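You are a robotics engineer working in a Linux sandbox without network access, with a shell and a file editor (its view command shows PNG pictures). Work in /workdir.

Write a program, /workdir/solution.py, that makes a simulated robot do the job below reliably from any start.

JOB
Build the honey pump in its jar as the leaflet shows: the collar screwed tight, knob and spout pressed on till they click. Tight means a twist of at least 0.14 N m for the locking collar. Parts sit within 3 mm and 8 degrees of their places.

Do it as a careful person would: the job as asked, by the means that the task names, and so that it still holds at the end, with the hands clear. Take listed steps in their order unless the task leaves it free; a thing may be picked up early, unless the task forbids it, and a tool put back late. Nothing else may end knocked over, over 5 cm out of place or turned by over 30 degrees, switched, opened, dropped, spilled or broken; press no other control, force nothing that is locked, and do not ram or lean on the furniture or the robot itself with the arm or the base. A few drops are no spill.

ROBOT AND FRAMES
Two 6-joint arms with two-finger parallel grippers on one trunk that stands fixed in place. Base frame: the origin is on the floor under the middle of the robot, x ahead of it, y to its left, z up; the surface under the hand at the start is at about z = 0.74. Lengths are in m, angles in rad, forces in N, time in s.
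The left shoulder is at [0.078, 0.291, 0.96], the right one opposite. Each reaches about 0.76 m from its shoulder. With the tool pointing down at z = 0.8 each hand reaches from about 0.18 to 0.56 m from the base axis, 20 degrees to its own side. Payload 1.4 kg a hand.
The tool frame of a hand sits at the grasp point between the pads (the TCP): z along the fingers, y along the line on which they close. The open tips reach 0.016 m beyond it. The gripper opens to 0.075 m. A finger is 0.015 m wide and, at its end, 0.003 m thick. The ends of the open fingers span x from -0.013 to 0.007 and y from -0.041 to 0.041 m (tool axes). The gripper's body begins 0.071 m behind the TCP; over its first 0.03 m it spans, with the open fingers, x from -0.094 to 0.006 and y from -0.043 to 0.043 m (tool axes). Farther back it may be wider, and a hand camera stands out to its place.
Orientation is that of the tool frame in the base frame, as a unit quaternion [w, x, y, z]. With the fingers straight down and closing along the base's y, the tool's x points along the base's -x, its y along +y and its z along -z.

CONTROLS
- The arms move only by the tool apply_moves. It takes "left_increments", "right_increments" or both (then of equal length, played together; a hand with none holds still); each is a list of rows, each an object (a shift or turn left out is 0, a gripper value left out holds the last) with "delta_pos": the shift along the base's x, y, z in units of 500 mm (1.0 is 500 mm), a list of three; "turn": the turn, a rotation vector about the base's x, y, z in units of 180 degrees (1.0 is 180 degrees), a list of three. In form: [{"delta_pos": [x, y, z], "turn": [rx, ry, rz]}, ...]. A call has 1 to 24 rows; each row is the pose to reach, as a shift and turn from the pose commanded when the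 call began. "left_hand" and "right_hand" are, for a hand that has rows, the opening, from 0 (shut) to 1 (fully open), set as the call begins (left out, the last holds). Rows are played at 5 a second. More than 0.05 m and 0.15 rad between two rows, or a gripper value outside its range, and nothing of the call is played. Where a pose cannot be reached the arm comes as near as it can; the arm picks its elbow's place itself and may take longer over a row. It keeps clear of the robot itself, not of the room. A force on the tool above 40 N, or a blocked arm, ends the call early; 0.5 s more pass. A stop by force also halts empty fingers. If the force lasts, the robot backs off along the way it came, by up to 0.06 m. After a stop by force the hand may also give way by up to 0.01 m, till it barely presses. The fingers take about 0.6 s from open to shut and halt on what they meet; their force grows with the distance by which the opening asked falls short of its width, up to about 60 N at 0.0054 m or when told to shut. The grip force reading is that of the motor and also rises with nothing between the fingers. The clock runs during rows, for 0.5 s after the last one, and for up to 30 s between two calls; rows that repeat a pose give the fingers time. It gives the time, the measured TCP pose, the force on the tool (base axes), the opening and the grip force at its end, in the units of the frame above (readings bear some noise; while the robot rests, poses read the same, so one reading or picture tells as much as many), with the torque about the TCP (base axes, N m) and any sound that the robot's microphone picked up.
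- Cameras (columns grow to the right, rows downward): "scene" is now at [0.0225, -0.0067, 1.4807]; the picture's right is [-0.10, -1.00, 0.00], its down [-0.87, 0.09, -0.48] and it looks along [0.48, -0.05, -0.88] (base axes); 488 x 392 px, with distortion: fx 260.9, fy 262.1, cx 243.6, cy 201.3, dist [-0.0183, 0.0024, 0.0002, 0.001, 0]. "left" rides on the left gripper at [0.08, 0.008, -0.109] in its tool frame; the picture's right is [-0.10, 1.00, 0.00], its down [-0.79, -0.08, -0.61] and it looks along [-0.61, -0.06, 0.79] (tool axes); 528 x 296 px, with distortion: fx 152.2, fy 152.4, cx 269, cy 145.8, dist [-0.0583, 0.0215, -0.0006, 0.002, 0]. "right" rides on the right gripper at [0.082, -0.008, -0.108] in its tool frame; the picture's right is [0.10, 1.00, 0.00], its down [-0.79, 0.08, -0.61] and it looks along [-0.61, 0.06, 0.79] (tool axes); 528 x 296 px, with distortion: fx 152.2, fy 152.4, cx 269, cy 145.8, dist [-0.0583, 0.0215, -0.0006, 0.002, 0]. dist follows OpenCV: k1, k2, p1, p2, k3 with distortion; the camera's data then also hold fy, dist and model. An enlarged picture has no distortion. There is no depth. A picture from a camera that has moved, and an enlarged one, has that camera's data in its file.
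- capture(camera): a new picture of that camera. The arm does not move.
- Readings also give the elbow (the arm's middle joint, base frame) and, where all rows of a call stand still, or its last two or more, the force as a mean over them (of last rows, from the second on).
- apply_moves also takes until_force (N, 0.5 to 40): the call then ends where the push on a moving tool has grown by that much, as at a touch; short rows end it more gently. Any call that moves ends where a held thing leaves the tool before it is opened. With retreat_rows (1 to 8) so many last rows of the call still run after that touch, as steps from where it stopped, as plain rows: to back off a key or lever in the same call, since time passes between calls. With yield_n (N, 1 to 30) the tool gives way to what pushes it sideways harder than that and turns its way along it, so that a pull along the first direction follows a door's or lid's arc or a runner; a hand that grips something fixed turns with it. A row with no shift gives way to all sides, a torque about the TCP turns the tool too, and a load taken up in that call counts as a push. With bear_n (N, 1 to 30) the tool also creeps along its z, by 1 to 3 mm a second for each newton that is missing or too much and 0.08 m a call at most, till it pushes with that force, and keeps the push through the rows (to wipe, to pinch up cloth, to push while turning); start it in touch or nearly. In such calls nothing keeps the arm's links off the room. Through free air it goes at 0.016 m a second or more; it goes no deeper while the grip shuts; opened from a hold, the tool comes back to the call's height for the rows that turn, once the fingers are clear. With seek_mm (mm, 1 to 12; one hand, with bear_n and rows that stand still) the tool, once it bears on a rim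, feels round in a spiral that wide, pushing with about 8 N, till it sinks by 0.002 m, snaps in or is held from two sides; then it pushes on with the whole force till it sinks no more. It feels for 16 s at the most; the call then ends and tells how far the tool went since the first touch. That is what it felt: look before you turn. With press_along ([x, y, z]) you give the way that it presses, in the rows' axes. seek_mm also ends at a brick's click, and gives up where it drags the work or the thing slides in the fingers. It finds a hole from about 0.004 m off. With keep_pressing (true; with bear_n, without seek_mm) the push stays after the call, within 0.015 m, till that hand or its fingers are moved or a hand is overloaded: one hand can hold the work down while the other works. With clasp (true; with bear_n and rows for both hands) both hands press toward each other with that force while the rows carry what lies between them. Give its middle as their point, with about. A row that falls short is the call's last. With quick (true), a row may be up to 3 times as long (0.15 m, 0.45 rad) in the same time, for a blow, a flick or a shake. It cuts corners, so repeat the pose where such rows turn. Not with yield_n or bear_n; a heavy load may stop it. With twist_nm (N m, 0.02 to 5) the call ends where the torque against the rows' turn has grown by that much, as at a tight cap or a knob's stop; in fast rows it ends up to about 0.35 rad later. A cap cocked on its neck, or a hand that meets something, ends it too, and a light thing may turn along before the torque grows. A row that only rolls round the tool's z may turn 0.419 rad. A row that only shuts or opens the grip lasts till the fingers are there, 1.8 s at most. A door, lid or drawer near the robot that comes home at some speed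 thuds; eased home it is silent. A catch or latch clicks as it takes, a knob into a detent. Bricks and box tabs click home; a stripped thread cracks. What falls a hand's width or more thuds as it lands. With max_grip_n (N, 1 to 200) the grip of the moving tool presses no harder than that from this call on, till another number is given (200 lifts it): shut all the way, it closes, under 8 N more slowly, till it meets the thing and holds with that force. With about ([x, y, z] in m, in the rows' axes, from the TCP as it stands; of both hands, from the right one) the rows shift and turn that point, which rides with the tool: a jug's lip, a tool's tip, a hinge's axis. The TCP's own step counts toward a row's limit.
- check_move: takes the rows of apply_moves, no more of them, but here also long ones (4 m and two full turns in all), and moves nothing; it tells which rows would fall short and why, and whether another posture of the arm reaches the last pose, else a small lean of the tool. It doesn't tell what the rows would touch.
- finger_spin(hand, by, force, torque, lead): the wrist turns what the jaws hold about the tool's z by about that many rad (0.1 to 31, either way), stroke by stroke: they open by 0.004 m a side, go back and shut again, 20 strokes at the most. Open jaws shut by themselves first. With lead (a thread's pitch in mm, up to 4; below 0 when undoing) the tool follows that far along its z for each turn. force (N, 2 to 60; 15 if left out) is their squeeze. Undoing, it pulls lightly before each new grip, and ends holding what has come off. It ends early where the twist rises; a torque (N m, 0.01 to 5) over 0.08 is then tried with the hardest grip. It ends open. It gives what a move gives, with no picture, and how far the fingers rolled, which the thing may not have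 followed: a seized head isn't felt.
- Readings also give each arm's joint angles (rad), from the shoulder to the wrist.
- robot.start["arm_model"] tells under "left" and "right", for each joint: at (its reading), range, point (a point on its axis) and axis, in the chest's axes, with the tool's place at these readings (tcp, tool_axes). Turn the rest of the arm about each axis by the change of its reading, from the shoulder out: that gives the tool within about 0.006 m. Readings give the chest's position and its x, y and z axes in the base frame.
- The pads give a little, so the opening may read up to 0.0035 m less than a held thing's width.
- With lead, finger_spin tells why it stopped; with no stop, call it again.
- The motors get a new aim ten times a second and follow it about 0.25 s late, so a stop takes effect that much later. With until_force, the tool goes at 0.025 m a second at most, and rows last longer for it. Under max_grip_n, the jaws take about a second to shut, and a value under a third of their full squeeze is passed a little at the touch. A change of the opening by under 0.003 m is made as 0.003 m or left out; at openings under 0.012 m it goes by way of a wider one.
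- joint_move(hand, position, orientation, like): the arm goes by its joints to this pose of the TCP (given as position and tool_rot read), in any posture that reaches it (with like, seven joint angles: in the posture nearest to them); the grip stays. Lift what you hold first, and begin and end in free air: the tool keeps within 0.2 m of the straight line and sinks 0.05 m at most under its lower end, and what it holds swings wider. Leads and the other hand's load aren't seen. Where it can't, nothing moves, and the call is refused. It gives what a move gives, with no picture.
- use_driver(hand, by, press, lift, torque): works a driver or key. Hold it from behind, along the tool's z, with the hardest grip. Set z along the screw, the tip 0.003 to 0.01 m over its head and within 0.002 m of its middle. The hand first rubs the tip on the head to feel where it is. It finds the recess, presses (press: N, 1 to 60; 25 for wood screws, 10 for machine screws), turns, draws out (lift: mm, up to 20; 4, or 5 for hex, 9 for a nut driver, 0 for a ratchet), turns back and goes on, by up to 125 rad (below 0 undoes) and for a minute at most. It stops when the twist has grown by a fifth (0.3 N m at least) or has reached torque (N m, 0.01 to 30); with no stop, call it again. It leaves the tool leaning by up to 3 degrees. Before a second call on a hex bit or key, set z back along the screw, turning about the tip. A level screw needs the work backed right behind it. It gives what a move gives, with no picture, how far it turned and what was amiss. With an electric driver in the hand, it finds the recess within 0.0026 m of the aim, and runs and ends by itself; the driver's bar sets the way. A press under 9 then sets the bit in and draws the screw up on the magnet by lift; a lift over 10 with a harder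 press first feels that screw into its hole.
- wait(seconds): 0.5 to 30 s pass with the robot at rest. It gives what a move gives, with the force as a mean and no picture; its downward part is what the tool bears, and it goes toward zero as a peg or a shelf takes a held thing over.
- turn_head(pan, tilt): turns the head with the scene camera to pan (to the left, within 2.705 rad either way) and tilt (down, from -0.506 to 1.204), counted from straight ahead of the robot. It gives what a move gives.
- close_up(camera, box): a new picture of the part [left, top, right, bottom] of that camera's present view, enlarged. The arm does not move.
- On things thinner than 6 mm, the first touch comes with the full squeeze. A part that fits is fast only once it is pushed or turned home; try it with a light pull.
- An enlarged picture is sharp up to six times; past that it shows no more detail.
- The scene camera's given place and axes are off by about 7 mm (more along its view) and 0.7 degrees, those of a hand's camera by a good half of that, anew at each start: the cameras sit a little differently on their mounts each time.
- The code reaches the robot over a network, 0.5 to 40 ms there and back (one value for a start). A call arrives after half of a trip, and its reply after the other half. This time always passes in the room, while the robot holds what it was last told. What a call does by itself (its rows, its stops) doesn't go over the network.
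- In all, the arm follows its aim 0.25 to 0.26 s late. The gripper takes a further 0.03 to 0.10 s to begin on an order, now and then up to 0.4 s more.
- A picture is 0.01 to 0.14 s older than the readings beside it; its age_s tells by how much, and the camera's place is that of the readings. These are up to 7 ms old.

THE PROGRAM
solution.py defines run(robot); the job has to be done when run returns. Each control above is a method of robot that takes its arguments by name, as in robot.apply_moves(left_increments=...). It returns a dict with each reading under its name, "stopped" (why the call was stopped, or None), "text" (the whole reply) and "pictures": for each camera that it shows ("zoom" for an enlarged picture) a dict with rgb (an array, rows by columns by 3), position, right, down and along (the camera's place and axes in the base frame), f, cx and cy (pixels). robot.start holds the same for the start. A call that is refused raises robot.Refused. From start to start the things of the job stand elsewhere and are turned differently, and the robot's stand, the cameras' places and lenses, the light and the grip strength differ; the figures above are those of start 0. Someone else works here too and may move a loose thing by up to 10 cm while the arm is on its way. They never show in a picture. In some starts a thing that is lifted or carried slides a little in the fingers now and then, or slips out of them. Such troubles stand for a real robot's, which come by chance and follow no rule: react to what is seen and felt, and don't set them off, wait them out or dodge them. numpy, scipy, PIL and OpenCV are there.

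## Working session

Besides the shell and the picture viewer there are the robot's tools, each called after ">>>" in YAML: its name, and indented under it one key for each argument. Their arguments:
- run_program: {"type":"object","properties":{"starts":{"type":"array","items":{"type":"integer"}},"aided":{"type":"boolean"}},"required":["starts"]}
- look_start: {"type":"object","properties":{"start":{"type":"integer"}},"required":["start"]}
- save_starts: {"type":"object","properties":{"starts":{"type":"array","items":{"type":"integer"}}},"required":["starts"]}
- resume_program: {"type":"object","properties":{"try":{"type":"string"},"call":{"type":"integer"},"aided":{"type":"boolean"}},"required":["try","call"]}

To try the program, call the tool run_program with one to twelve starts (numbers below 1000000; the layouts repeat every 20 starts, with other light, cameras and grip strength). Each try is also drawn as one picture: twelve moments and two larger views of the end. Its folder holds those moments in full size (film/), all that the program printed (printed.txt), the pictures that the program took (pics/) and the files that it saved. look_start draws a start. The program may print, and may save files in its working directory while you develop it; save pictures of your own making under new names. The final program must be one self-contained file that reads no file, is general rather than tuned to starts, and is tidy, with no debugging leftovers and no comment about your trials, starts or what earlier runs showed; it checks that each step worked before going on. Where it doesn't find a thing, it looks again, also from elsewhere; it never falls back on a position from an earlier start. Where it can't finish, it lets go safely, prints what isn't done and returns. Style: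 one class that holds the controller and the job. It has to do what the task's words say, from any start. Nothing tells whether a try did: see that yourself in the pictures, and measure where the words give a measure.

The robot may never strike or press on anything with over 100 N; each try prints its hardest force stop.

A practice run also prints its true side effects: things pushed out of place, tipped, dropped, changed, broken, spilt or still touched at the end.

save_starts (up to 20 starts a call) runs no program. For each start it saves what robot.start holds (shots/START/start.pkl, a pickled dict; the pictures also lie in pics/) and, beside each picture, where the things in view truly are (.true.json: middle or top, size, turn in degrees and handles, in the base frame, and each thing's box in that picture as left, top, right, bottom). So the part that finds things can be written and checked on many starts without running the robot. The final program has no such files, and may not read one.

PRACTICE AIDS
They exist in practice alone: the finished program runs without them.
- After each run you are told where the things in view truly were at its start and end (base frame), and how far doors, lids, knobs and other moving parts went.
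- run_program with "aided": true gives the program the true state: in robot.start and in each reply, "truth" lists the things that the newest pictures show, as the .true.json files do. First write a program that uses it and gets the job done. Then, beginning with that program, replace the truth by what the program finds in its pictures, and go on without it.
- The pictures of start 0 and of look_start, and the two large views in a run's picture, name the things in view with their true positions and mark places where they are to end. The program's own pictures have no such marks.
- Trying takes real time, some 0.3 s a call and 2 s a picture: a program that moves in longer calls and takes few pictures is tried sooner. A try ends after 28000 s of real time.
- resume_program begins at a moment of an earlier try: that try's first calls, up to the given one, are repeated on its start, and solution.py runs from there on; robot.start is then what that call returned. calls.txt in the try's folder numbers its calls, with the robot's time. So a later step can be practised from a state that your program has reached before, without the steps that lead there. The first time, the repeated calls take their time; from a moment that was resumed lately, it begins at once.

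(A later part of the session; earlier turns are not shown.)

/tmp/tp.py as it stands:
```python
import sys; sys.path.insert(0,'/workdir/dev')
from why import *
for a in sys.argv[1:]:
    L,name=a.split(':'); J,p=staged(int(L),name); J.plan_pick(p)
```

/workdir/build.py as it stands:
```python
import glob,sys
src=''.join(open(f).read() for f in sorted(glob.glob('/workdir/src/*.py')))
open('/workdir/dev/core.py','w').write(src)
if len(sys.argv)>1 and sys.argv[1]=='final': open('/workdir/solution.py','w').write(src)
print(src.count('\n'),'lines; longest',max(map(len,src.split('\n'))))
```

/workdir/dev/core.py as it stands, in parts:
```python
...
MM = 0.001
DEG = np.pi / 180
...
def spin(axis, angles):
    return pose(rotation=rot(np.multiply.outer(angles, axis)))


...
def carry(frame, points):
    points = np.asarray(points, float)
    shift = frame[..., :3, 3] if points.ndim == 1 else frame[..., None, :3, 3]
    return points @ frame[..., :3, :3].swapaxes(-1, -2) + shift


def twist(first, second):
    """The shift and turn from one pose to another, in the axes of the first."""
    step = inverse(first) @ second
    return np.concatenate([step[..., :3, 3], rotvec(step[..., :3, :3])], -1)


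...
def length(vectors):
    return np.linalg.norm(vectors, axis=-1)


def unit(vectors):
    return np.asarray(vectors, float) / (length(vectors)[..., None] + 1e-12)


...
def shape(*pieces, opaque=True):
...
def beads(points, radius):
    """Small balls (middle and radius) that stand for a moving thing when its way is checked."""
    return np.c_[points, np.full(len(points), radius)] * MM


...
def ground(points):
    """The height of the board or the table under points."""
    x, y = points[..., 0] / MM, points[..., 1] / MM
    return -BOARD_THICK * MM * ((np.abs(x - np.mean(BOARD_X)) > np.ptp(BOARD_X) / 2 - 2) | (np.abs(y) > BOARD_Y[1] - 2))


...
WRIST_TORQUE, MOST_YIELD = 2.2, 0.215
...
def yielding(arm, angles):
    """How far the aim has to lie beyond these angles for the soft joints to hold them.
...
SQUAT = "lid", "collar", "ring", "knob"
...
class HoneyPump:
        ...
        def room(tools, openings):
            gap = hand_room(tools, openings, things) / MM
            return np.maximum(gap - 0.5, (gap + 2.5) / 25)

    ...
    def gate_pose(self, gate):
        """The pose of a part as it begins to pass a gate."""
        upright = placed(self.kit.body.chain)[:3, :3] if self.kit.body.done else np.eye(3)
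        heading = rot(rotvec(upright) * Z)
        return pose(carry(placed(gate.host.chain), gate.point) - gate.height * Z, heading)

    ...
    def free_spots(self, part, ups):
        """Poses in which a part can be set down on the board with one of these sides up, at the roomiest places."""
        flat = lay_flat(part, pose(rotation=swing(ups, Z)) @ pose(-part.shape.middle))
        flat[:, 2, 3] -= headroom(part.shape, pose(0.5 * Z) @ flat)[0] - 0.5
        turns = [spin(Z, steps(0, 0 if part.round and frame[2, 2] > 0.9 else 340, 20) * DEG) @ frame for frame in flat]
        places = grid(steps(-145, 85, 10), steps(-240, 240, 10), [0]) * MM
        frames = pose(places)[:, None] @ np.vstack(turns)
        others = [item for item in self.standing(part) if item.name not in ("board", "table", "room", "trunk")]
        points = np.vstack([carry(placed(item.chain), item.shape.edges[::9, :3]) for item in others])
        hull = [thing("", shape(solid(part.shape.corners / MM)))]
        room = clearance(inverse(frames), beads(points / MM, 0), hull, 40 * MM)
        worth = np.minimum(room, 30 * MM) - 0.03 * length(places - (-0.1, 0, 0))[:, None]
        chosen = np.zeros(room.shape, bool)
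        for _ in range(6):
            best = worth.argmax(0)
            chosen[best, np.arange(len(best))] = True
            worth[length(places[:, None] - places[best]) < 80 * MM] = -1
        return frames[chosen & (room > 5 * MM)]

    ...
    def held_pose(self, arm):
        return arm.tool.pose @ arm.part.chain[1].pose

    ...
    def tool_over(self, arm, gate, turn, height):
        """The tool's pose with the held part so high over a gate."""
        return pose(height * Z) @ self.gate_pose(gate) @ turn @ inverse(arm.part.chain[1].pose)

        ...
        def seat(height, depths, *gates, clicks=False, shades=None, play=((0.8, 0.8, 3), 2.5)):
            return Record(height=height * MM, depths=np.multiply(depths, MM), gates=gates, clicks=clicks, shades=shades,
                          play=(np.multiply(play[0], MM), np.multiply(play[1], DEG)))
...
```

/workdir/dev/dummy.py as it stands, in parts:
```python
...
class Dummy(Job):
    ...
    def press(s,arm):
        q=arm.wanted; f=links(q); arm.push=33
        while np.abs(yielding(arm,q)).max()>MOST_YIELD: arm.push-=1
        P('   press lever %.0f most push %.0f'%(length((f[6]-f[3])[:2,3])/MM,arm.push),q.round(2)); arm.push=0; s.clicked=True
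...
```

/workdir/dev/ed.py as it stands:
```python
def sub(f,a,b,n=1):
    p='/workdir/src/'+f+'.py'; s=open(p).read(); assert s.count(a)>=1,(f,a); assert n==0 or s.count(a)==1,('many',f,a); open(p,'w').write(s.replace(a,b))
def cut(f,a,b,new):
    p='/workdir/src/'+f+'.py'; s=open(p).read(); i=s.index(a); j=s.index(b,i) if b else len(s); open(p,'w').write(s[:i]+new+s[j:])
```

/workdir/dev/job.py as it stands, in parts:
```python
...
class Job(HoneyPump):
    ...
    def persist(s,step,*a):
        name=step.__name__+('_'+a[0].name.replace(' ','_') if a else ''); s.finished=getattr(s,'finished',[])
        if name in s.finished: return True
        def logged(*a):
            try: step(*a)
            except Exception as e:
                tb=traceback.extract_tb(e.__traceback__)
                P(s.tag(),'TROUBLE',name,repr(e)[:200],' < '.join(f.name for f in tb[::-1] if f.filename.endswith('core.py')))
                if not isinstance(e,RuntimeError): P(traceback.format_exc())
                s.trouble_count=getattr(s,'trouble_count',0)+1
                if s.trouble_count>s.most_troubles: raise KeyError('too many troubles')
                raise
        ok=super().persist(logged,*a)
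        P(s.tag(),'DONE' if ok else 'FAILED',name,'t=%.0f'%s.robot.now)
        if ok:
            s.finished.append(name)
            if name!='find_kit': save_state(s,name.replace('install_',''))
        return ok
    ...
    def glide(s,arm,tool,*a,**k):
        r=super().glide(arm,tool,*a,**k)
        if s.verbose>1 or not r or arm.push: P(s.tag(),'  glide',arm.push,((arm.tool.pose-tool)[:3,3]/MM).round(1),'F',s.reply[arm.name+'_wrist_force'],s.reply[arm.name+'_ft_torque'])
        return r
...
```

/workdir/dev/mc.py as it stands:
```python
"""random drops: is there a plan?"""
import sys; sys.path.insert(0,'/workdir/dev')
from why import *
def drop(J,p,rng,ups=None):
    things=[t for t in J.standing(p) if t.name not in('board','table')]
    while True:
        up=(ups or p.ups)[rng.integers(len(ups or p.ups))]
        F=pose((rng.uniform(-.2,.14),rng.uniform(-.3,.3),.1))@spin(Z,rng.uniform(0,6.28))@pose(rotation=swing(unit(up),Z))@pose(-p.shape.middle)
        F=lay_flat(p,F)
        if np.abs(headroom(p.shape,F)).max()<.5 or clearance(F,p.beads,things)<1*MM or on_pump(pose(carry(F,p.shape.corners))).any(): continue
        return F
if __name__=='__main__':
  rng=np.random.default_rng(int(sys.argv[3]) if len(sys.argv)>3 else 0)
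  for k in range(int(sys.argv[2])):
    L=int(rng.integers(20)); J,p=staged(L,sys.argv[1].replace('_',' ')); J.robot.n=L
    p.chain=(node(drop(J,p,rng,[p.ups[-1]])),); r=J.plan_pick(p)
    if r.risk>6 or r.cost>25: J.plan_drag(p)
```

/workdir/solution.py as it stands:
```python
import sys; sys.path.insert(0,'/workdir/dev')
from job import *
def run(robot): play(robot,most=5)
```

```bash
cd /workdir/dev; export OMP_NUM_THREADS=1 OPENBLAS_NUM_THREADS=1; python3 - <<'E'
from ed import sub, cut
cut('k_handle','    def press(',None,'''    def press(self, arm):
        """Pushes the held part home, harder by steps and then rocking it, till it clicks or the arm can do no more."""
        part, gate = arm.part, arm.part.seat.gates[-1]
        offs = length(twist(self.gate_pose(gate) @ part.symmetries, self.held_pose(arm))[:, 3:])
        turn, rocks = part.symmetries[offs.argmin()], [spin(axis, 2.5 * DEG) for axis in (Y, -Y, X, -X)]
        arm.push = 33
        while np.abs(yielding(arm, arm.wanted)).max() > MOST_YIELD:
            arm.push -= 1
        efforts = [(push, np.eye(4)) for push in range(arm.push, 7, -3)][::-1] + [(arm.push, rock) for rock in rocks]
        for arm.push, rock in efforts:
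            if self.clicked or not self.glide(arm, self.tool_over(arm, gate, rock @ turn, -part.seat.depths[0])):
                break
        arm.push = 0.0
        self.glide(arm, self.tool_over(arm, gate, turn, part.seat.height - self.gate_pose(gate)[2, 3]))
''')
sub('k_handle','''        for arm.push, rock in efforts:
''','''        for push, rock in efforts:
            arm.push = push
''')
E
sed -i "s/s.robot.now)\$/s.reply['time_s'])/" job.py; grep -n "time_s" job.py | cut -c1-140; cd ..; python3 build.py
python3 dev/dummy.py 9 & python3 dev/dummy.py 16; wait; dev/dsum 9 16
```

```text
45:        extra=[l[:170] for l in reply['text'].split('\n') if not l.startswith(('time_s','left_','right_','chest','head pan','left joints'
60:        P(s.tag(),'DONE' if ok else 'FAILED',name,'t=%.0f'%s.reply['time_s'])
2023 lines; longest 133
The pump is built.
9 real 27 sim 547
The pump is built.
16 real 75 sim 585
== 9 [272] DONE install_spout t=0
[100] plan lid right [8.67 0.84] w 9.5 tilt 23 head -53 at [49.1 -195.3 0. ] [-0. -0. -142.8] 1s
[113] set_down True [-145. -50. -1.] [0. -0. -60.] 
[240] plan knob right [5.16 2.18] w 38.0 tilt 37 head 40 SKEW0 at [129.9 -47.7 -13.4] [0.1 -0.13 0.99] 0s
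 press lever 79 most push 33 [0.14 0.59 1.29 0.97 0.6 -1.08]
[256] plan spout right [11.09 6.5 ] w 25.0 tilt 60 head 33 at [-179. -226.4 4.3] [-57.7 -106.8 81.8] 13s
[256] plan_drag None 0s
 press lever 151 most push 21 [-0.14 0.93 1.21 1.15 0.78 1.37]
== 16 [296] DONE install_spout t=0
[9] plan body left [7.08 0.6 ] w 31.6 tilt 45 head -43 at [98.2 265.9 0. ] [-0. -0. -102.6] 7s
[21] set_down True [35. 240. -1.] [0. -0. -40.] 
[74] plan spring right [7.35 5.51] w 22.0 tilt 46 head -7 SKEW14 at [125.8 103.3 -3.2] [0.98 0.19 0. ] 23s
[110] plan lid right [8.65 0.58] w 48.8 tilt 24 head -18 at [40. -201.3 0. ] [-0. 0. 162.2] 1s
[123] set_down True [-135. 40. -1.] [-0. -0. -120.] 
 press lever 54 most push 33 [0.38 0.66 1.15 0.94 0.06 -0.14]
[267] plan spout right [11.77 0.98] w 25.0 tilt 16 head 79 at [-192.9 -226.2 -1.6] [-42.8 69.2 -95.9] 13s
[279] set_down True [-181.5 -71.2 11.1] [16.3 -108.4 142.8] 
[280] plan spout right [5.51 1.33] w 25.0 tilt 31 head 110 at [-181.5 -71.2 11.1] [16.3 -108.4 142.8] 0s
 press lever 149 most push 21 [-0.04 0.87 1.3 1. 0.79 1.52]
```

```bash
cd /workdir/dev; export OMP_NUM_THREADS=1 OPENBLAS_NUM_THREADS=1; python3 - <<'E'
from ed import sub, cut
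sub('j_plan','''        worth = np.minimum(room, 30 * MM)''','''        offsets = part.beads[:, :3] - part.shape.middle
        core = part.shape.middle + unit(offsets) * np.minimum(length(offsets), 44 * MM)[:, None]
        room[ground(carry(frames, core)).min(-1) < 0] = 0
        worth = np.minimum(room, 30 * MM)''')
E
cd ..; python3 build.py; python3 /tmp/tp.py 17:lid 1:lid 9:lid 16:spout 13:body
```

```text
2026 lines; longest 133
[0] plan lid right [10.63  0.85] w 9.5 tilt 45 head -43  at [  65.2 -205.5    0. ] [  -0.   -0. -133.] 1s
[0] plan lid right [13.32  1.37] w 9.5 tilt 7 head 93  at [ -18.  -227.2    0. ] [  -0.    -0.  -177.2] 1s
[0] plan lid right [9.47 0.87] w 9.5 tilt 23 head -53  at [  49.1 -195.3    0. ] [  -0.    -0.  -142.8] 1s
[0] plan spout right [11.95  0.98] w 25.0 tilt 16 head 79  at [-192.9 -226.2   -1.6] [-42.8  69.2 -95.9] 13s
[0] plan body left [18.14  1.67] w 24.5 tilt 47 head 22  at [136.4 271.4   5.2] [-106.5  -34.9 -106.5] 6s
```

>>> run_program:
  starts: [1,16,2,4,9,12,14,17]

```text
start 1: the program ran to its end; ended at 1479 s after 985 calls; force stops 1, the hardest at 44 N; side effects: none; picture: runs/051_start1/film.png
truly, at the start (base frame, m): pump body middle [0.669, 0.083, 0.81], turned 71.0 degrees; valve ball middle [0.44, 0.12, 0.768], turned -90.0 degrees; valve ball middle [0.44, 0.03, 0.768], turned -90.0 degrees; pump spring middle [0.477, 0.053, 0.781], turned 20.0 degrees; pump plunger middle [0.496, 0.197, 0.782], turned 69.0 degrees; jar lid middle [0.547, -0.312, 0.768], turned 93.0 degrees; portion ring middle [0.381, -0.305, 0.745], turned 59.0 degrees; locking collar middle [0.45, -0.331, 0.767], turned -20.0 degrees; pump knob middle [0.385, -0.04, 0.761], turned -153.0 degrees; pump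 spout middle [0.392, -0.21, 0.766], turned 19.0 degrees; honey jar middle [0.565, -0.085, 0.799], turned -90.0 degrees; pump board middle [0.535, -0.085, 0.77], turned -90.0 degrees
truly, at the end (base frame, m): pump body middle [0.56, -0.088, 0.814], turned -90.0 degrees; pump plunger middle [0.56, -0.067, 0.879], turned 13.0 degrees; jar lid middle [0.56, -0.087, 0.858], turned -90.0 degrees; portion ring middle [0.56, -0.067, 0.88], turned 92.0 degrees; locking collar middle [0.56, -0.068, 0.861], turned 96.0 degrees; pump knob middle [0.56, -0.067, 0.924], turned 10.0 degrees; pump spout middle [0.389, -0.22, 0.766], turned 21.0 degrees; pump board middle [0.53, -0.088, 0.77], turned -88.0 degrees; honey jar middle [0.56, -0.087, 0.799], turned -89.0 degrees; green staff t-shirt middle [0.55, -0.505, 0.784], its own corners (two of the hem, then the upper outer ends) [[0.454, -0.523, 0.742], [0.565, -0.489, 0.741], [0.456, -0.603, 0.749], [0.474, -0.443, 0.741]], the middle of its top edge [0.656, -0.535, 0.746], 12% lying open
Trouble: the collar is tight, but not down on the lid.
Trouble: the ring was not where it had been.
Trouble: the ring slipped out of the fingers.
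Trouble: the ring is not home.
Trouble: the fingers missed the part.
CRASH KeyError('too many troubles')
real 2198 cpu 168

start 16: the program did not end by itself; ended at 73 s after 45 calls; force stops 0; side effects: hp body is still touched; picture: runs/051_start16/film.png
truly, at the start (base frame, m): pump body middle [0.613, 0.13, 0.81], turned 167.0 degrees; valve ball middle [0.39, 0.07, 0.768], turned -90.0 degrees; valve ball middle [0.39, -0.02, 0.768], turned -90.0 degrees; pump spring middle [0.669, -0.027, 0.751], turned 100.0 degrees; pump plunger middle [0.592, 0.069, 0.796], turned 7.0 degrees; jar lid middle [0.555, -0.336, 0.768], turned 72.0 degrees; portion ring middle [0.391, -0.421, 0.751], turned 24.0 degrees; locking collar middle [0.349, -0.172, 0.767], turned -13.0 degrees; pump knob middle [0.434, -0.249, 0.766], turned -118.0 degrees; pump spout middle [0.35, -0.332, 0.758], turned 160.0 degrees; honey jar middle [0.515, -0.135, 0.799], turned -90.0 degrees; pump board middle [0.485, -0.135, 0.77], turned -90.0 degrees; green staff t-shirt middle [0.5, -0.555, 0.784], its own corners (two of the hem, then the upper outer ends) [[0.404, -0.573, 0.742], [0.515, -0.539, 0.741], [0.406, -0.653, 0.749], [0.424, -0.493, 0.741]], the middle of its top edge [0.606, -0.585, 0.746], 12% lying open
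truly, at the end (base frame, m): pump body middle [0.606, 0.131, 0.843], turned 168.0 degrees; pump spring middle [0.669, -0.027, 0.751], turned 100.0 degrees; pump plunger middle [0.592, 0.069, 0.796], turned 7.0 degrees; jar lid middle [0.555, -0.336, 0.768], turned 72.0 degrees; portion ring middle [0.391, -0.421, 0.751], turned 24.0 degrees; locking collar middle [0.349, -0.172, 0.767], turned -13.0 degrees; pump knob middle [0.434, -0.249, 0.766], turned -118.0 degrees; pump spout middle [0.35, -0.332, 0.758], turned 160.0 degrees; pump leaflet middle [0.8, -0.073, 0.873], turned -89.0 degrees; honey jar middle [0.515, -0.135, 0.799], turned -90.0 degrees; pump board middle [0.485, -0.135, 0.77], turned -90.0 degrees; green staff t-shirt middle [0.5, -0.555, 0.784], its own corners (two of the hem, then the upper outer ends) [[0.404, -0.573, 0.742], [0.515, -0.539, 0.741], [0.406, -0.653, 0.749], [0.424, -0.493, 0.741]], the middle of its top edge [0.606, -0.585, 0.746], 12% lying open

start 2: the program ran to its end; ended at 712 s after 490 calls; force stops 0; side effects: none; picture: runs/051_start2/film.png
truly, at the start (base frame, m): pump body middle [0.559, 0.221, 0.81], turned -114.0 degrees; valve ball middle [0.44, 0.22, 0.768], turned -90.0 degrees; valve ball middle [0.44, 0.13, 0.768], turned -90.0 degrees; pump spring middle [0.705, 0.209, 0.751], turned -91.0 degrees; pump plunger middle [0.403, 0.265, 0.796], turned -58.0 degrees; jar lid middle [0.639, -0.198, 0.768], turned -26.0 degrees; portion ring middle [0.524, -0.216, 0.759], turned -84.0 degrees; locking collar middle [0.705, -0.007, 0.753], turned -107.0 degrees; pump knob middle [0.385, 0.033, 0.761], turned -26.0 degrees; pump spout middle [0.471, 0.006, 0.766], turned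 18.0 degrees; pump board middle [0.535, 0.015, 0.77], turned -90.0 degrees; honey jar middle [0.565, 0.015, 0.799], turned -90.0 degrees
truly, at the end (base frame, m): pump body middle [0.566, 0.014, 0.814], turned -90.0 degrees; pump plunger middle [0.567, 0.034, 0.879], turned -135.0 degrees; jar lid middle [0.567, 0.014, 0.858], turned -90.0 degrees; portion ring middle [0.524, -0.216, 0.759], turned -84.0 degrees; locking collar middle [0.705, -0.007, 0.753], turned -107.0 degrees; pump knob middle [0.384, 0.033, 0.76], turned -24.0 degrees; pump spout middle [0.471, 0.006, 0.766], turned 18.0 degrees; honey jar middle [0.565, 0.015, 0.799], turned -90.0 degrees; pump board middle [0.535, 0.015, 0.77], turned -90.0 degrees; pump leaflet middle [0.886, -0.058, 0.873], turned -95.0 degrees; green staff t-shirt middle [0.55, -0.405, 0.784], its own corners (two of the hem, then the upper outer ends) [[0.454, -0.423, 0.742], [0.565, -0.389, 0.741], [0.456, -0.503, 0.749], [0.474, -0.343, 0.741]], the middle of its top edge [0.656, -0.435, 0.746], 12% lying open
Trouble: the left hand has met something.
Trouble: no hand can get at the collar.
Trouble: no hand can get at the collar.
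Trouble: no hand can get at the collar.
Trouble: no hand can get at the collar.
CRASH KeyError('too many troubles')
real 1023 cpu 142

start 4: the program ran to its end; ended at 2572 s after 1541 calls; force stops 0; side effects: hp knob on the floor; picture: runs/051_start4/film.png
truly, at the start (base frame, m): pump body middle [0.695, 0.123, 0.759], turned 128.0 degrees; valve ball middle [0.39, 0.07, 0.768], turned -90.0 degrees; valve ball middle [0.39, -0.02, 0.768], turned -90.0 degrees; pump spring middle [0.427, 0.047, 0.781], turned -79.0 degrees; pump plunger middle [0.55, -0.032, 0.796], turned -107.0 degrees; jar lid middle [0.55, -0.31, 0.768], turned -90.0 degrees; portion ring middle [0.325, -0.159, 0.745], turned 28.0 degrees; locking collar middle [0.641, -0.246, 0.761], turned 117.0 degrees; pump knob middle [0.371, -0.097, 0.766], turned 16.0 degrees; pump spout middle [0.438, -0.345, 0.766], turned 122.0 degrees; honey jar middle [0.515, -0.135, 0.799], turned -90.0 degrees; pump board middle [0.485, -0.135, 0.77], turned -90.0 degrees; green staff t-shirt middle [0.5, -0.555, 0.784], its own corners (two of the hem, then the upper outer ends) [[0.404, -0.573, 0.742], [0.515, -0.539, 0.741], [0.406, -0.653, 0.749], [0.424, -0.493, 0.741]], the middle of its top edge [0.606, -0.585, 0.746], 12% lying open
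truly, at the end (base frame, m): pump body middle [0.515, -0.134, 0.814], turned -92.0 degrees; pump plunger middle [0.516, -0.115, 0.879], turned -111.0 degrees; jar lid middle [0.514, -0.135, 0.858], turned -93.0 degrees; portion ring middle [0.325, -0.159, 0.745], turned 28.0 degrees; locking collar middle [0.516, -0.114, 0.861], turned 116.0 degrees; pump spout middle [0.437, -0.345, 0.766], turned 122.0 degrees; honey jar middle [0.515, -0.135, 0.799], turned -91.0 degrees; pump board middle [0.485, -0.135, 0.77], turned -90.0 degrees; pump leaflet middle [0.814, -0.182, 0.873], turned -98.0 degrees
Trouble: the right arm did not get through.
Trouble: the collar does not come tight.
Trouble: the collar does not come tight.
Trouble: the collar does not come tight.
Trouble: the collar does not come tight.
CRASH KeyError('too many troubles')
real 4676 cpu 153

start 9: the program ran to its end; ended at 1211 s after 794 calls; force stops 0; side effects: none; picture: runs/051_start9/film.png
truly, at the start (base frame, m): pump body middle [0.41, 0.084, 0.81], turned 174.0 degrees; valve ball middle [0.39, 0.02, 0.768], turned -90.0 degrees; valve ball middle [0.39, -0.07, 0.768], turned -90.0 degrees; pump spring middle [0.62, -0.08, 0.781], turned -118.0 degrees; pump plunger middle [0.431, -0.006, 0.796], turned 148.0 degrees; jar lid middle [0.564, -0.38, 0.768], turned 127.0 degrees; portion ring middle [0.425, -0.136, 0.759], turned -97.0 degrees; locking collar middle [0.356, -0.33, 0.767], turned -176.0 degrees; pump knob middle [0.645, -0.233, 0.752], turned 101.0 degrees; pump spout middle [0.346, -0.449, 0.754], turned -147.0 degrees; honey jar middle [0.515, -0.185, 0.799], turned -90.0 degrees; pump board middle [0.485, -0.185, 0.77], turned -90.0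 degrees
truly, at the end (base frame, m): pump body middle [0.516, -0.185, 0.814], turned -91.0 degrees; pump plunger middle [0.516, -0.164, 0.879], turned 109.0 degrees; jar lid middle [0.516, -0.184, 0.858], turned -91.0 degrees; portion ring middle [0.516, -0.164, 0.88], turned -72.0 degrees; locking collar middle [0.516, -0.165, 0.861], turned -89.0 degrees; pump knob middle [0.516, -0.164, 0.924], turned 168.0 degrees; pump spout middle [0.478, -0.21, 0.876], turned -91.0 degrees; green staff t-shirt middle [0.5, -0.605, 0.784], its own corners (two of the hem, then the upper outer ends) [[0.404, -0.623, 0.742], [0.515, -0.589, 0.741], [0.406, -0.703, 0.749], [0.424, -0.543, 0.741]], the middle of its top edge [0.606, -0.635, 0.746], 12% lying open
Trouble: the knob was not where it had been.
The pump is built.
real 1800 cpu 150

start 12: the program ran to its end; ended at 1156 s after 778 calls; force stops 0; side effects: none; picture: runs/051_start12/film.png
truly, at the start (base frame, m): pump body middle [0.614, 0.206, 0.81], turned 62.0 degrees; valve ball middle [0.39, 0.17, 0.768], turned -90.0 degrees; valve ball middle [0.39, 0.08, 0.768], turned -90.0 degrees; pump spring middle [0.53, 0.178, 0.781], turned -1.0 degrees; pump plunger middle [0.487, 0.202, 0.796], turned 0.0 degrees; jar lid middle [0.585, -0.2, 0.768], turned 93.0 degrees; portion ring middle [0.417, -0.325, 0.745], turned -124.0 degrees; locking collar middle [0.328, -0.127, 0.761], turned -162.0 degrees; pump knob middle [0.497, -0.289, 0.766], turned -74.0 degrees; pump spout middle [0.324, -0.257, 0.759], turned -151.0 degrees; honey jar middle [0.515, -0.035, 0.799], turned -90.0 degrees; pump board middle [0.485, -0.035, 0.77], turned -90.0 degrees; green staff t-shirt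 middle [0.5, -0.455, 0.784], its own corners (two of the hem, then the upper outer ends) [[0.404, -0.473, 0.742], [0.515, -0.439, 0.741], [0.406, -0.553, 0.749], [0.424, -0.393, 0.741]], the middle of its top edge [0.606, -0.485, 0.746], 12% lying open
truly, at the end (base frame, m): pump body middle [0.515, -0.036, 0.814], turned -91.0 degrees; pump plunger middle [0.516, -0.015, 0.879], turned -53.0 degrees; jar lid middle [0.515, -0.035, 0.858], turned -91.0 degrees; portion ring middle [0.516, -0.015, 0.88], turned -10.0 degrees; locking collar middle [0.516, -0.016, 0.861], turned -91.0 degrees; pump knob middle [0.516, -0.015, 0.924], turned -56.0 degrees; pump spout middle [0.478, -0.061, 0.876], turned -91.0 degrees; green staff t-shirt middle [0.5, -0.455, 0.784], its own corners (two of the hem, then the upper outer ends) [[0.404, -0.473, 0.742], [0.515, -0.439, 0.741], [0.406, -0.553, 0.749], [0.424, -0.393, 0.741]], the middle of its top edge [0.606, -0.485, 0.746], 12% lying open
Trouble: the body was not where it had been.
Trouble: the spring was not where it had been.
Trouble: the right arm did not get through.
Trouble: the right arm did not get through.
Trouble: the right arm did not get through.
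The pump is built.
real 1696 cpu 188

start 14: the program ran to its end; ended at 1215 s after 787 calls; force stops 0; side effects: none; picture: runs/051_start14/film.png
truly, at the start (base frame, m): pump body middle [0.647, 0.329, 0.81], turned -139.0 degrees; valve ball middle [0.44, 0.27, 0.768], turned -90.0 degrees; valve ball middle [0.44, 0.18, 0.768], turned -90.0 degrees; pump spring middle [0.414, 0.307, 0.781], turned -57.0 degrees; pump plunger middle [0.573, 0.183, 0.796], turned 18.0 degrees; jar lid middle [0.642, -0.11, 0.768], turned 166.0 degrees; portion ring middle [0.38, 0.155, 0.745], turned 117.0 degrees; locking collar middle [0.514, -0.221, 0.761], turned -12.0 degrees; pump knob middle [0.438, -0.252, 0.752], turned 171.0 degrees; pump spout middle [0.382, -0.058, 0.755], turned 180.0 degrees; green staff t-shirt middle [0.55, -0.355, 0.784], its own corners (two of the hem, then the upper outer ends) [[0.454, -0.373, 0.742], [0.565, -0.339, 0.741], [0.456, -0.453, 0.749], [0.474, -0.293, 0.741]], the middle of its top edge [0.656, -0.385, 0.746], 12% lying open; honey jar middle [0.565, 0.065, 0.799], turned -90.0 degrees; pump board middle [0.535, 0.065, 0.77], turned -90.0 degrees; folded green t-shirt middle [0.555, -0.694, 0.769], turned -89.0 degrees
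truly, at the end (base frame, m): pump body middle [0.566, 0.065, 0.814], turned -91.0 degrees; pump plunger middle [0.566, 0.085, 0.879], turned 13.0 degrees; jar lid middle [0.566, 0.066, 0.858], turned -89.0 degrees; portion ring middle [0.567, 0.085, 0.88], turned 92.0 degrees; locking collar middle [0.566, 0.085, 0.861], turned 87.0 degrees; pump knob middle [0.566, 0.085, 0.924], turned 54.0 degrees; pump spout middle [0.528, 0.038, 0.876], turned -89.0 degrees; green staff t-shirt middle [0.55, -0.355, 0.784], its own corners (two of the hem, then the upper outer ends) [[0.454, -0.373, 0.742], [0.565, -0.339, 0.741], [0.456, -0.453, 0.749], [0.474, -0.293, 0.741]], the middle of its top edge [0.656, -0.385, 0.746], 12% lying open; folded green t-shirt middle [0.555, -0.694, 0.769], turned -89.0 degrees
Trouble: the right arm did not get through.
Trouble: the right arm did not get through.
Trouble: the knob slipped out of the fingers.
Trouble: the spout slipped out of the fingers.
The pump is built.
real 1886 cpu 193

start 17: the program ran to its end; ended at 524 s after 330 calls; force stops 0; side effects: hp lid is still touched; picture: runs/051_start17/film.png
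truly, at the start (base frame, m): pump body middle [0.635, 0.134, 0.81], turned -19.0 degrees; valve ball middle [0.49, 0.12, 0.768], turned -90.0 degrees; valve ball middle [0.49, 0.03, 0.768], turned -90.0 degrees; pump spring middle [0.507, 0.088, 0.781], turned -6.0 degrees; pump plunger middle [0.431, 0.158, 0.782], turned -89.0 degrees; jar lid middle [0.68, -0.29, 0.768], turned 137.0 degrees; portion ring middle [0.502, -0.236, 0.759], turned 96.0 degrees; pump knob middle [0.472, -0.036, 0.766], turned -31.0 degrees; pump spout middle [0.41, -0.193, 0.75], turned 171.0 degrees; pump board middle [0.585, -0.085, 0.77], turned -90.0 degrees; honey jar middle [0.615, -0.085, 0.799], turned -90.0 degrees
truly, at the end (base frame, m): pump body middle [0.615, -0.085, 0.814], turned -90.0 degrees; pump plunger middle [0.615, -0.065, 0.879], turned -123.0 degrees; jar lid middle [0.278, -0.49, 1.018], turned 134.0 degrees; portion ring middle [0.502, -0.236, 0.759], turned 96.0 degrees; locking collar middle [0.715, -0.143, 0.767], turned -151.0 degrees; pump knob middle [0.472, -0.036, 0.766], turned -31.0 degrees; pump spout middle [0.41, -0.193, 0.75], turned 171.0 degrees; green staff t-shirt middle [0.6, -0.505, 0.784], its own corners (two of the hem, then the upper outer ends) [[0.504, -0.523, 0.742], [0.615, -0.489, 0.741], [0.506, -0.603, 0.749], [0.524, -0.443, 0.741]], the middle of its top edge [0.706, -0.535, 0.746], 12% lying open
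Trouble: the right arm did not get through.
Trouble: the right arm did not get through.
Trouble: the right arm did not get through.
Trouble: the right arm did not get through.
Trouble: the right arm did not get through.
CRASH KeyError('too many troubles')
real 817 cpu 118
```

```bash
cd /workdir; cat runs/051_start16/printed.txt | tail -5; tail -5 runs/051_start16/log.txt | cut -c1-200; tail -3 runs/051_start16/calls.txt; free -m; dmesg 2>/dev/null | tail -3; for s in 1 2 4 9 12 14 17; do echo "== $s"; grep -h "TROUBLE\|!!" runs/051_start$s/log.txt | grep -v "heard\|torque grew" | cut -c1-210 | head -14; done
```

```text
[32] plan body left [7.14 0.62] w 31.6 tilt 45 head -43  at [ 98.8 265.9   0. ] [  -0.   -0. -103.] 5s
[36] confirm body left 0.24 agree 0.61 1.2/0 [ 0.  0. -0. -0. -0.  0.]
[39]   line_up 1 [-0.7 -1.1  1.1] -> [ 0.4 -0.9  0.6]
[41]   grasp 31.6 -> 31.7  50N
[45] measure body slip [-0.8 -0.1 -1.7 -0.5 -0.3 -0.4] at [ 90.5 267.8  34.9] [ 1.4 -0.5] agree [0.69 0.69]
43 72.6 s capture
44 72.7 s close_up
45 72.7 s close_up
               total        used        free      shared  buff/cache   available
Mem:            3984         294        3776          13          75        3690
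Swap:              0           0           0
== 1
[283] !! ['the left tool went since the first touch: [0.0004, 0.0013, 0.0003]'] 
[335] !! ['the left tool went since the first touch: [0.0008, 0.0006, 0.0004]'] 
[656] TROUBLE tighten_collar RuntimeError('the collar is tight, but not down on the lid') tighten
[691] TROUBLE install_ring RuntimeError('the ring was not where it had been') pick < bring < install
[732] TROUBLE install_ring RuntimeError('the ring slipped out of the fingers') send < drive < follow < travel < put < install
[795] TROUBLE install_ring RuntimeError('the ring is not home') leave < install
[883] !! ['stopped in row 1 (right hand): the force on the tool passed its limit at 44 N (the readings are from after the stop); the commanded pose is now the measured one'] 
[886] TROUBLE install_knob RuntimeError('the fingers missed the part') grasp < pick < bring < install
[984] !! ['stopped in row 6 (right hand): the held thing left the tool; the commanded pose is now the measured one'] 
[985] TROUBLE install_spout RuntimeError('the spout slipped out of the fingers') send < drive < glide < lift < bring < install
== 2
[209] !! ['the left tool went since the first touch: [-0.0009, -0.0002, -0.001]'] 
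[218] !! ['left hand out of reach, approached as far as the arm can: row 1 (row 1: joint 6 at its end (1 is at the shoulder); short by 0.025 m and 0.052 rad)'] [array([-0.19,  0.92,  1.17,  0.66, -0.93, -2.06])
[220] !! ['left hand out of reach, approached as far as the arm can: row 2 (row 2: joint 6 at its end (1 is at the shoulder); short by 0.009 m and 0.017 rad)'] [array([-0.19,  0.92,  1.16,  0.71, -0.94, -2.05])
[222] !! ['left hand out of reach, approached as far as the arm can: row 4 (row 4: joint 6 at its end (1 is at the shoulder); short by 0.011 m and 0.017 rad)'] [array([-0.19,  0.92,  1.15,  0.71, -0.94, -2.05])
[225] !! ['left hand out of reach, approached as far as the arm can: row 1 (row 1: joint 6 at its end (1 is at the shoulder); short by 0.023 m and 0.052 rad)'] [array([-0.19,  0.93,  1.15,  0.7 , -0.93, -2.05])
[227] !! ['left hand out of reach, approached as far as the arm can: row 3 (row 3: joint 6 at its end (1 is at the shoulder); short by 0.019 m and 0.035 rad)'] [array([-0.19,  0.92,  1.14,  0.7 , -0.94, -2.05])
[229] !! ['left hand out of reach, approached as far as the arm can: row 4 (row 4: joint 6 at its end (1 is at the shoulder); short by 0.01 m and 0.017 rad)'] [array([-0.19,  0.92,  1.14,  0.7 , -0.94, -2.05]),
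[236] !! ['left hand out of reach, approached as far as the arm can: row 2 (row 2: joint 6 at its end (1 is at the shoulder); short by 0.004 m and 0.035 rad)'] [array([-0.18,  0.92,  1.14,  0.7 , -0.94, -2.05])
[238] !! ['left hand out of reach, approached as far as the arm can: row 2 (row 2: joint 6 at its end (1 is at the shoulder); short by 0.004 m and 0.035 rad)'] [array([-0.19,  0.92,  1.14,  0.71, -0.94, -2.05])
[240] !! ['left hand out of reach, approached as far as the arm can: row 3 (row 3: joint 6 at its end (1 is at the shoulder); short by 0.005 m and 0.052 rad)'] [array([-0.18,  0.92,  1.15,  0.7 , -0.94, -2.05])
[242] !! ['left hand out of reach, approached as far as the arm can: row 2 (row 2: joint 6 at its end (1 is at the shoulder); short by 0.005 m and 0.017 rad)'] [array([-0.18,  0.92,  1.15,  0.71, -0.95, -2.05])
[243] TROUBLE install_spring RuntimeError('the left hand has met something') line_up < align < put < install
[474] TROUBLE install_collar RuntimeError('no hand can get at the collar') pick < bring < install
[478] TROUBLE install_collar RuntimeError('no hand can get at the collar') pick < bring < install
== 4
[99] TROUBLE install_body RuntimeError('the right arm did not get through') travel < put < install
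[696] TROUBLE tighten_collar RuntimeError('the collar does not come tight') tighten
[934] TROUBLE tighten_collar RuntimeError('the collar does not come tight') tighten
[1088] !! ['stopped (right hand): the held thing left the tool; the commanded pose is now the measured one'] 
[1157] !! ['stopped in row 4 (right hand): the held thing left the tool; the commanded pose is now the measured one'] 
[1168] TROUBLE tighten_collar RuntimeError('the collar does not come tight') tighten
[1408] TROUBLE tighten_collar RuntimeError('the collar does not come tight') tighten
[1541] TROUBLE tighten_collar RuntimeError('the collar is tight, but not down on the lid') tighten
== 9
[222] !! ['the left tool went since the first touch: [0.003, 0.0, -0.0012]'] 
[269] !! ['the left tool went since the first touch: [-0.0066, 0.0007, -0.0318]', 'stopped in row 2 (left hand): it sank and bears again, or is held from two sides; the commanded pose is now the measured one'] 
[665] TROUBLE install_knob RuntimeError('the knob was not where it had been') pick < bring < install
[778] !! ['the right tool went since the first touch: [0.0005, -0.0004, -0.0104]', 'stopped in row 2 (right hand): it sank and bears again, or is held from two sides; the commanded pose is now the measured one'
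== 12
[36] TROUBLE install_body RuntimeError('the body was not where it had been') pick < bring < install
[172] TROUBLE install_spring RuntimeError('the spring was not where it had been') pick < bring < install
[328] TROUBLE install_lid RuntimeError('the right arm did not get through') travel < set_down < bring < install
[351] TROUBLE install_lid RuntimeError('the right arm did not get through') travel < set_down < bring < install
[374] TROUBLE install_lid RuntimeError('the right arm did not get through') travel < set_down < bring < install
== 14
[249] TROUBLE install_lid RuntimeError('the right arm did not get through') travel < set_down < bring < install
[268] !! ["right hand out of reach, approached as far as the arm can: row 23 (row 23: the arm would meet the robot's body; short by 0.011 m and 0.017 rad)"] [array([0.82, 0.05, 1.56, 1.37, 0.  , 0.01]), array([
[269] TROUBLE install_lid RuntimeError('the right arm did not get through') travel < pick < bring < install
[271] !! ["right hand out of reach, approached as far as the arm can: row 8 (row 8: the arm would meet the robot's body; short by 0.006 m and 0.0 rad)", 'the right forearm leant on something, up to 6 N'] [array
[562] TROUBLE install_knob RuntimeError('the knob slipped out of the fingers') send < drive < follow < travel < put < install
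[650] !! ['stopped in row 6 (right hand): the held thing left the tool; the commanded pose is now the measured one'] 
[651] TROUBLE install_spout RuntimeError('the spout slipped out of the fingers') send < drive < glide < lift < bring < install
[746] !! ['the right tool went since the first touch: [0.0002, -0.0007, -0.0122]', 'stopped in row 2 (right hand): it sank and bears again, or is held from two sides; the commanded pose is now the measured one'
[751] !! ['stopped in row 2 (right hand): the arm was blocked (hand on something outside); the commanded pose is now the measured one'] 
== 17
[80] TROUBLE install_first_ball RuntimeError('the right arm did not get through') travel < pick < bring < install
[279] !! ['the right tool went since the first touch: [0.0032, 0.0022, 0.0003]'] 
[306] TROUBLE install_lid RuntimeError('the right arm did not get through') travel < set_down < bring < install
[312] TROUBLE install_lid RuntimeError('the right arm did not get through') travel < set_down < bring < install
[313] !! ['right hand out of reach, approached as far as the arm can: row 10 (row 10: joint 4 at its end (1 is at the shoulder); short by 0.006 m and 0.0 rad)'] [array([ 0.81,  0.05,  1.57,  1.38,  0.01, -0.  ]
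[318] TROUBLE install_lid RuntimeError('the right arm did not get through') travel < set_down < bring < install
[319] !! ['right hand out of reach, approached as far as the arm can: row 10 (row 10: joint 4 at its end (1 is at the shoulder); short by 0.007 m and 0.0 rad)'] [array([ 0.81,  0.05,  1.57,  1.38,  0.01, -0.  ]
[324] TROUBLE install_lid RuntimeError('the right arm did not get through') travel < set_down < bring < install
[325] !! ['right hand out of reach, approached as far as the arm can: row 10 (row 10: joint 4 at its end (1 is at the shoulder); short by 0.006 m and 0.0 rad)'] [array([ 0.81,  0.05,  1.57,  1.38,  0.01, -0.  ]
[330] TROUBLE install_lid RuntimeError('the right arm did not get through') travel < set_down < bring < install
```

```bash
cd /workdir; ./lg 051_start4 60 135 150 | grep -v "line_up\|grasp"; ./lg 051_start4 400 720 140 | grep -v "line_up\|grasp" | sed 's/measure collar slip/m/' | head -60; ./lg 051_start4 1400 1600 140 | tail -8
```

```text
[71] measure body slip [0.8 0.7 4.1 1.1 -2.8 -0.2] at [18.8 183.5 48.5] [42. 38.9] agree [0.65 0.68]
[77] set_down True [-97. 90.4 -1.8] [-0. -0.7 120.5] (np.float64(inf),)
[81] confirm body right 0.29 agree 0.68 327.2/-90 [-3.3 -0.7 1.8 0.5 0.2 2.4]
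[81] plan body right [1.91 0.65] w 31.6 tilt 38 head 93 at [-94.8 87.9 0.] [0. -0. 122.9] 0s
[85] confirm body right 0.25 agree 0.65 327.6/-90 [-0.3 0.4 0. 0. 0. -0.2]
[99] measure body slip [-0.8 0.1 1.1 -0. 0. -0.8] at [-93.4 86.4 42.6] [-0.3 0.5] agree [0.62 0.59]
[99] put body right tilt 37 head -30 16.0 cost 1.0
[99] TROUBLE install_body RuntimeError('the right arm did not get through') travel < put < install
[105] !! ['heard: thud'] 
[105] set_down True [-91.7 59.5 14.5] [-1. -0.6 59.4] ()
[109] confirm body right -0.10 agree 0.09 GONE
[130] survey body 0.88 404.3/0 | firs 0.38 | seco 0.34 | spri 0.46 0.8/0 | plun 0.41 0.5/0 | lid 0.65 0.6/0 | coll 0.53 1.7/-2 | ring 1.41 0.8/0 | kno
[133] confirm body right 0.23 agree 0.61 404.1/0 [0. -0. -0.1 0.1 0. 0.]
[133] plan body right [7.83 1.09] w 31.6 tilt 38 head 59 at [-97.9 43.2 19.2] [46. -81.2 46.] 6s
[404] measure lid slip [-0. -0.6 0.2 -0.5 -0.1 -0.1] at [0.2 -1.7 119.9] [-0.1 -0.3] agree [0.69 0.71 0.75] host [-0.3 -0.3 4.1] [0. -0.1 -0
[417] measure lid slip [0.6 0.2 0.4 0.3 -3.7 0.1] at [2.8 0.1 118.8] [-3.9 0.3] agree [0.68 0.71 0.76] host [-0.2 -0.5 4.1] [0. -0.1 -0.3]
[425] measure lid slip [-0.1 0.2 0.1 0. -0.1 -0.] at [0.2 -0.4 119.7] [-0.1 -0.2] agree [0.73 0.71 0.81] host [-0.4 -0.8 4.1] [0. -0.1 -0.5]
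[427] in, offset [0.4 -0. -19.9] helpers 1
[434] watch lid 0.79 [0.4 -0.9 90.6] [-0.2 -0.2 -0.3] [0.8 0.76 0.82]
[434] DONE install_lid t=646
[438] confirm collar right 0.50 agree 0.79 2.1/-1 [-0.6 0.3 0.4 -0.2 1.5 0.]
[438] plan collar right [1.7 0.89] w 42.3 tilt 40 head 44 at [120.9 -111.3 -2.8] [0.41 0.01 0.91] 0s
[442] confirm collar right 0.37 agree 0.63 1.7/-2 [0.7 0.1 -0.3 0.5 -1.6 0.1]
[452] m [0.8 -0.9 1.9 -0.3 1.4 0.6] at [113.8 -110.3 27.] [25.5 -0.2] agree [0.87 0.88]
[452] put collar right tilt 61 head 29 14.0 cost 0.7
[460] m [-0.3 1.3 -0.1 0.2 -1.2 -0.2] at [-8.9 17.9 156.4] [1.6 0.4] agree [0.6 0.72 0.58] host [-0.1 19.8 83.3] [-0.01 -0
[467] m [-0.3 -0.7 -0.4 0.4 -1.6 -0.7] at [0.7 18. 153.] [-2. 0.2] agree [0.62 0.58 0.4] host [-0.1 20. 84.] [-0.01 -0.01 
[473] m [0.1 0.3 -0.2 0.2 -0.1 -0.4] at [-1. 18.9 150.1] [-0.3 0.5] agree [0.67 0.56 0.56] host [0. 20.1 83.9] [-0.01 -0.0
[479] m [0.2 -0.3 0.8 -0.7 2.5 1.4] at [-0.9 19.6 135.9] [2.8 -0.1] agree [0.75 0.65 0.44] host [-0.3 -1.1 4.] [0. -0.1 -0
[487] m [0.3 -0.5 -0.6 -0.1 -0.5 0.3] at [-0.5 18.1 121.2] [-0.2 -0.4] agree [0.73 0.69 0.54] host [-0.2 -0.5 4.] [-0. -0.
[493] m [-0. -0.1 0. -0.1 0.1 0.2] at [0.6 19.3 120.9] [0.1 0.1] agree [0.72 0.61 0.54] host [-0.4 -0.4 3.9] [-0. -0.1 -0.
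[502] m [0.1 0. -0.2 0. -0.1 -0.1] at [-0.8 20.2 120.9] [-0.2 0.1] agree [0.7 0.68 0.65] host [-0.2 -0.4 3.9] [-0.1 -0.1 -
[504] in, offset [-0.3 0.1 -12.5] helpers 1
[511] watch collar 0.61 [0.3 20. 100.5] [-0.01 -0.01 1.] [0.65 0.53 0.67]
[511] DONE install_collar t=720
[526] stroke right 25 0.01
[533] stroke right 25 0.05
[540] stroke right 25 0.01
[547] stroke right 25 0.03
[554] stroke right 25 0.05
[561] stroke right 25 0.05
[568] twist_test -0.01
[575] stroke right 25 0.03
[582] stroke right 25 0.03
[589] stroke right 25 0.26
[596] twist_test 0.21
[600] !! ['stopped in row 4 (right hand): the torque grew by the amount asked; the commanded pose is now the measured one'] 
[604] stroke right 25 inf
[611] twist_test -0.02
[615] !! ['stopped in row 3 (right hand): the torque grew by the amount asked; the commanded pose is now the measured one'] 
[618] stroke right 25 inf
[625] twist_test 0.05
[629] !! ['stopped in row 3 (right hand): the torque grew by the amount asked; the commanded pose is now the measured one'] 
[633] stroke right 25 inf
[640] twist_test 0.07
[644] !! ['stopped in row 2 (right hand): the torque grew by the amount asked; the commanded pose is now the measured one'] 
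[647] stroke right 25 inf
[654] twist_test 0.07
[658] !! ['stopped in row 2 (right hand): the torque grew by the amount asked; the commanded pose is now the measured one'] 
[661] stroke right 25 inf
[668] twist_test 0.03
[672] !! ['stopped in row 2 (right hand): the torque grew by the amount asked; the commanded pose is now the measured one'] 
[675] stroke right 25 inf
[682] twist_test 0.07
[686] !! ['stopped in row 2 (right hand): the torque grew by the amount asked; the commanded pose is now the measured one'] 
[689] stroke right 25 inf
[696] twist_test -0.02
[696] TROUBLE tighten_collar RuntimeError('the collar does not come tight') tighten
[711] !! ['stopped in row 3 (right hand): the torque grew by the amount asked; the commanded pose is now the measured one'] 
[715] stroke right 25 inf
[1535] twist_test 0.24
[1541] watch collar 0.72 [-4.2 18. 98.7] [0.02 0. 1.] [0.72 0.]
[1541] TROUBLE tighten_collar RuntimeError('the collar is tight, but not down on the lid') tighten
Traceback (most recent call last):
RuntimeError: the collar is tight, but not down on the lid
During handling of the above exception, another exception occurred:
Traceback (most recent call last):
KeyError: 'too many troubles'
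```

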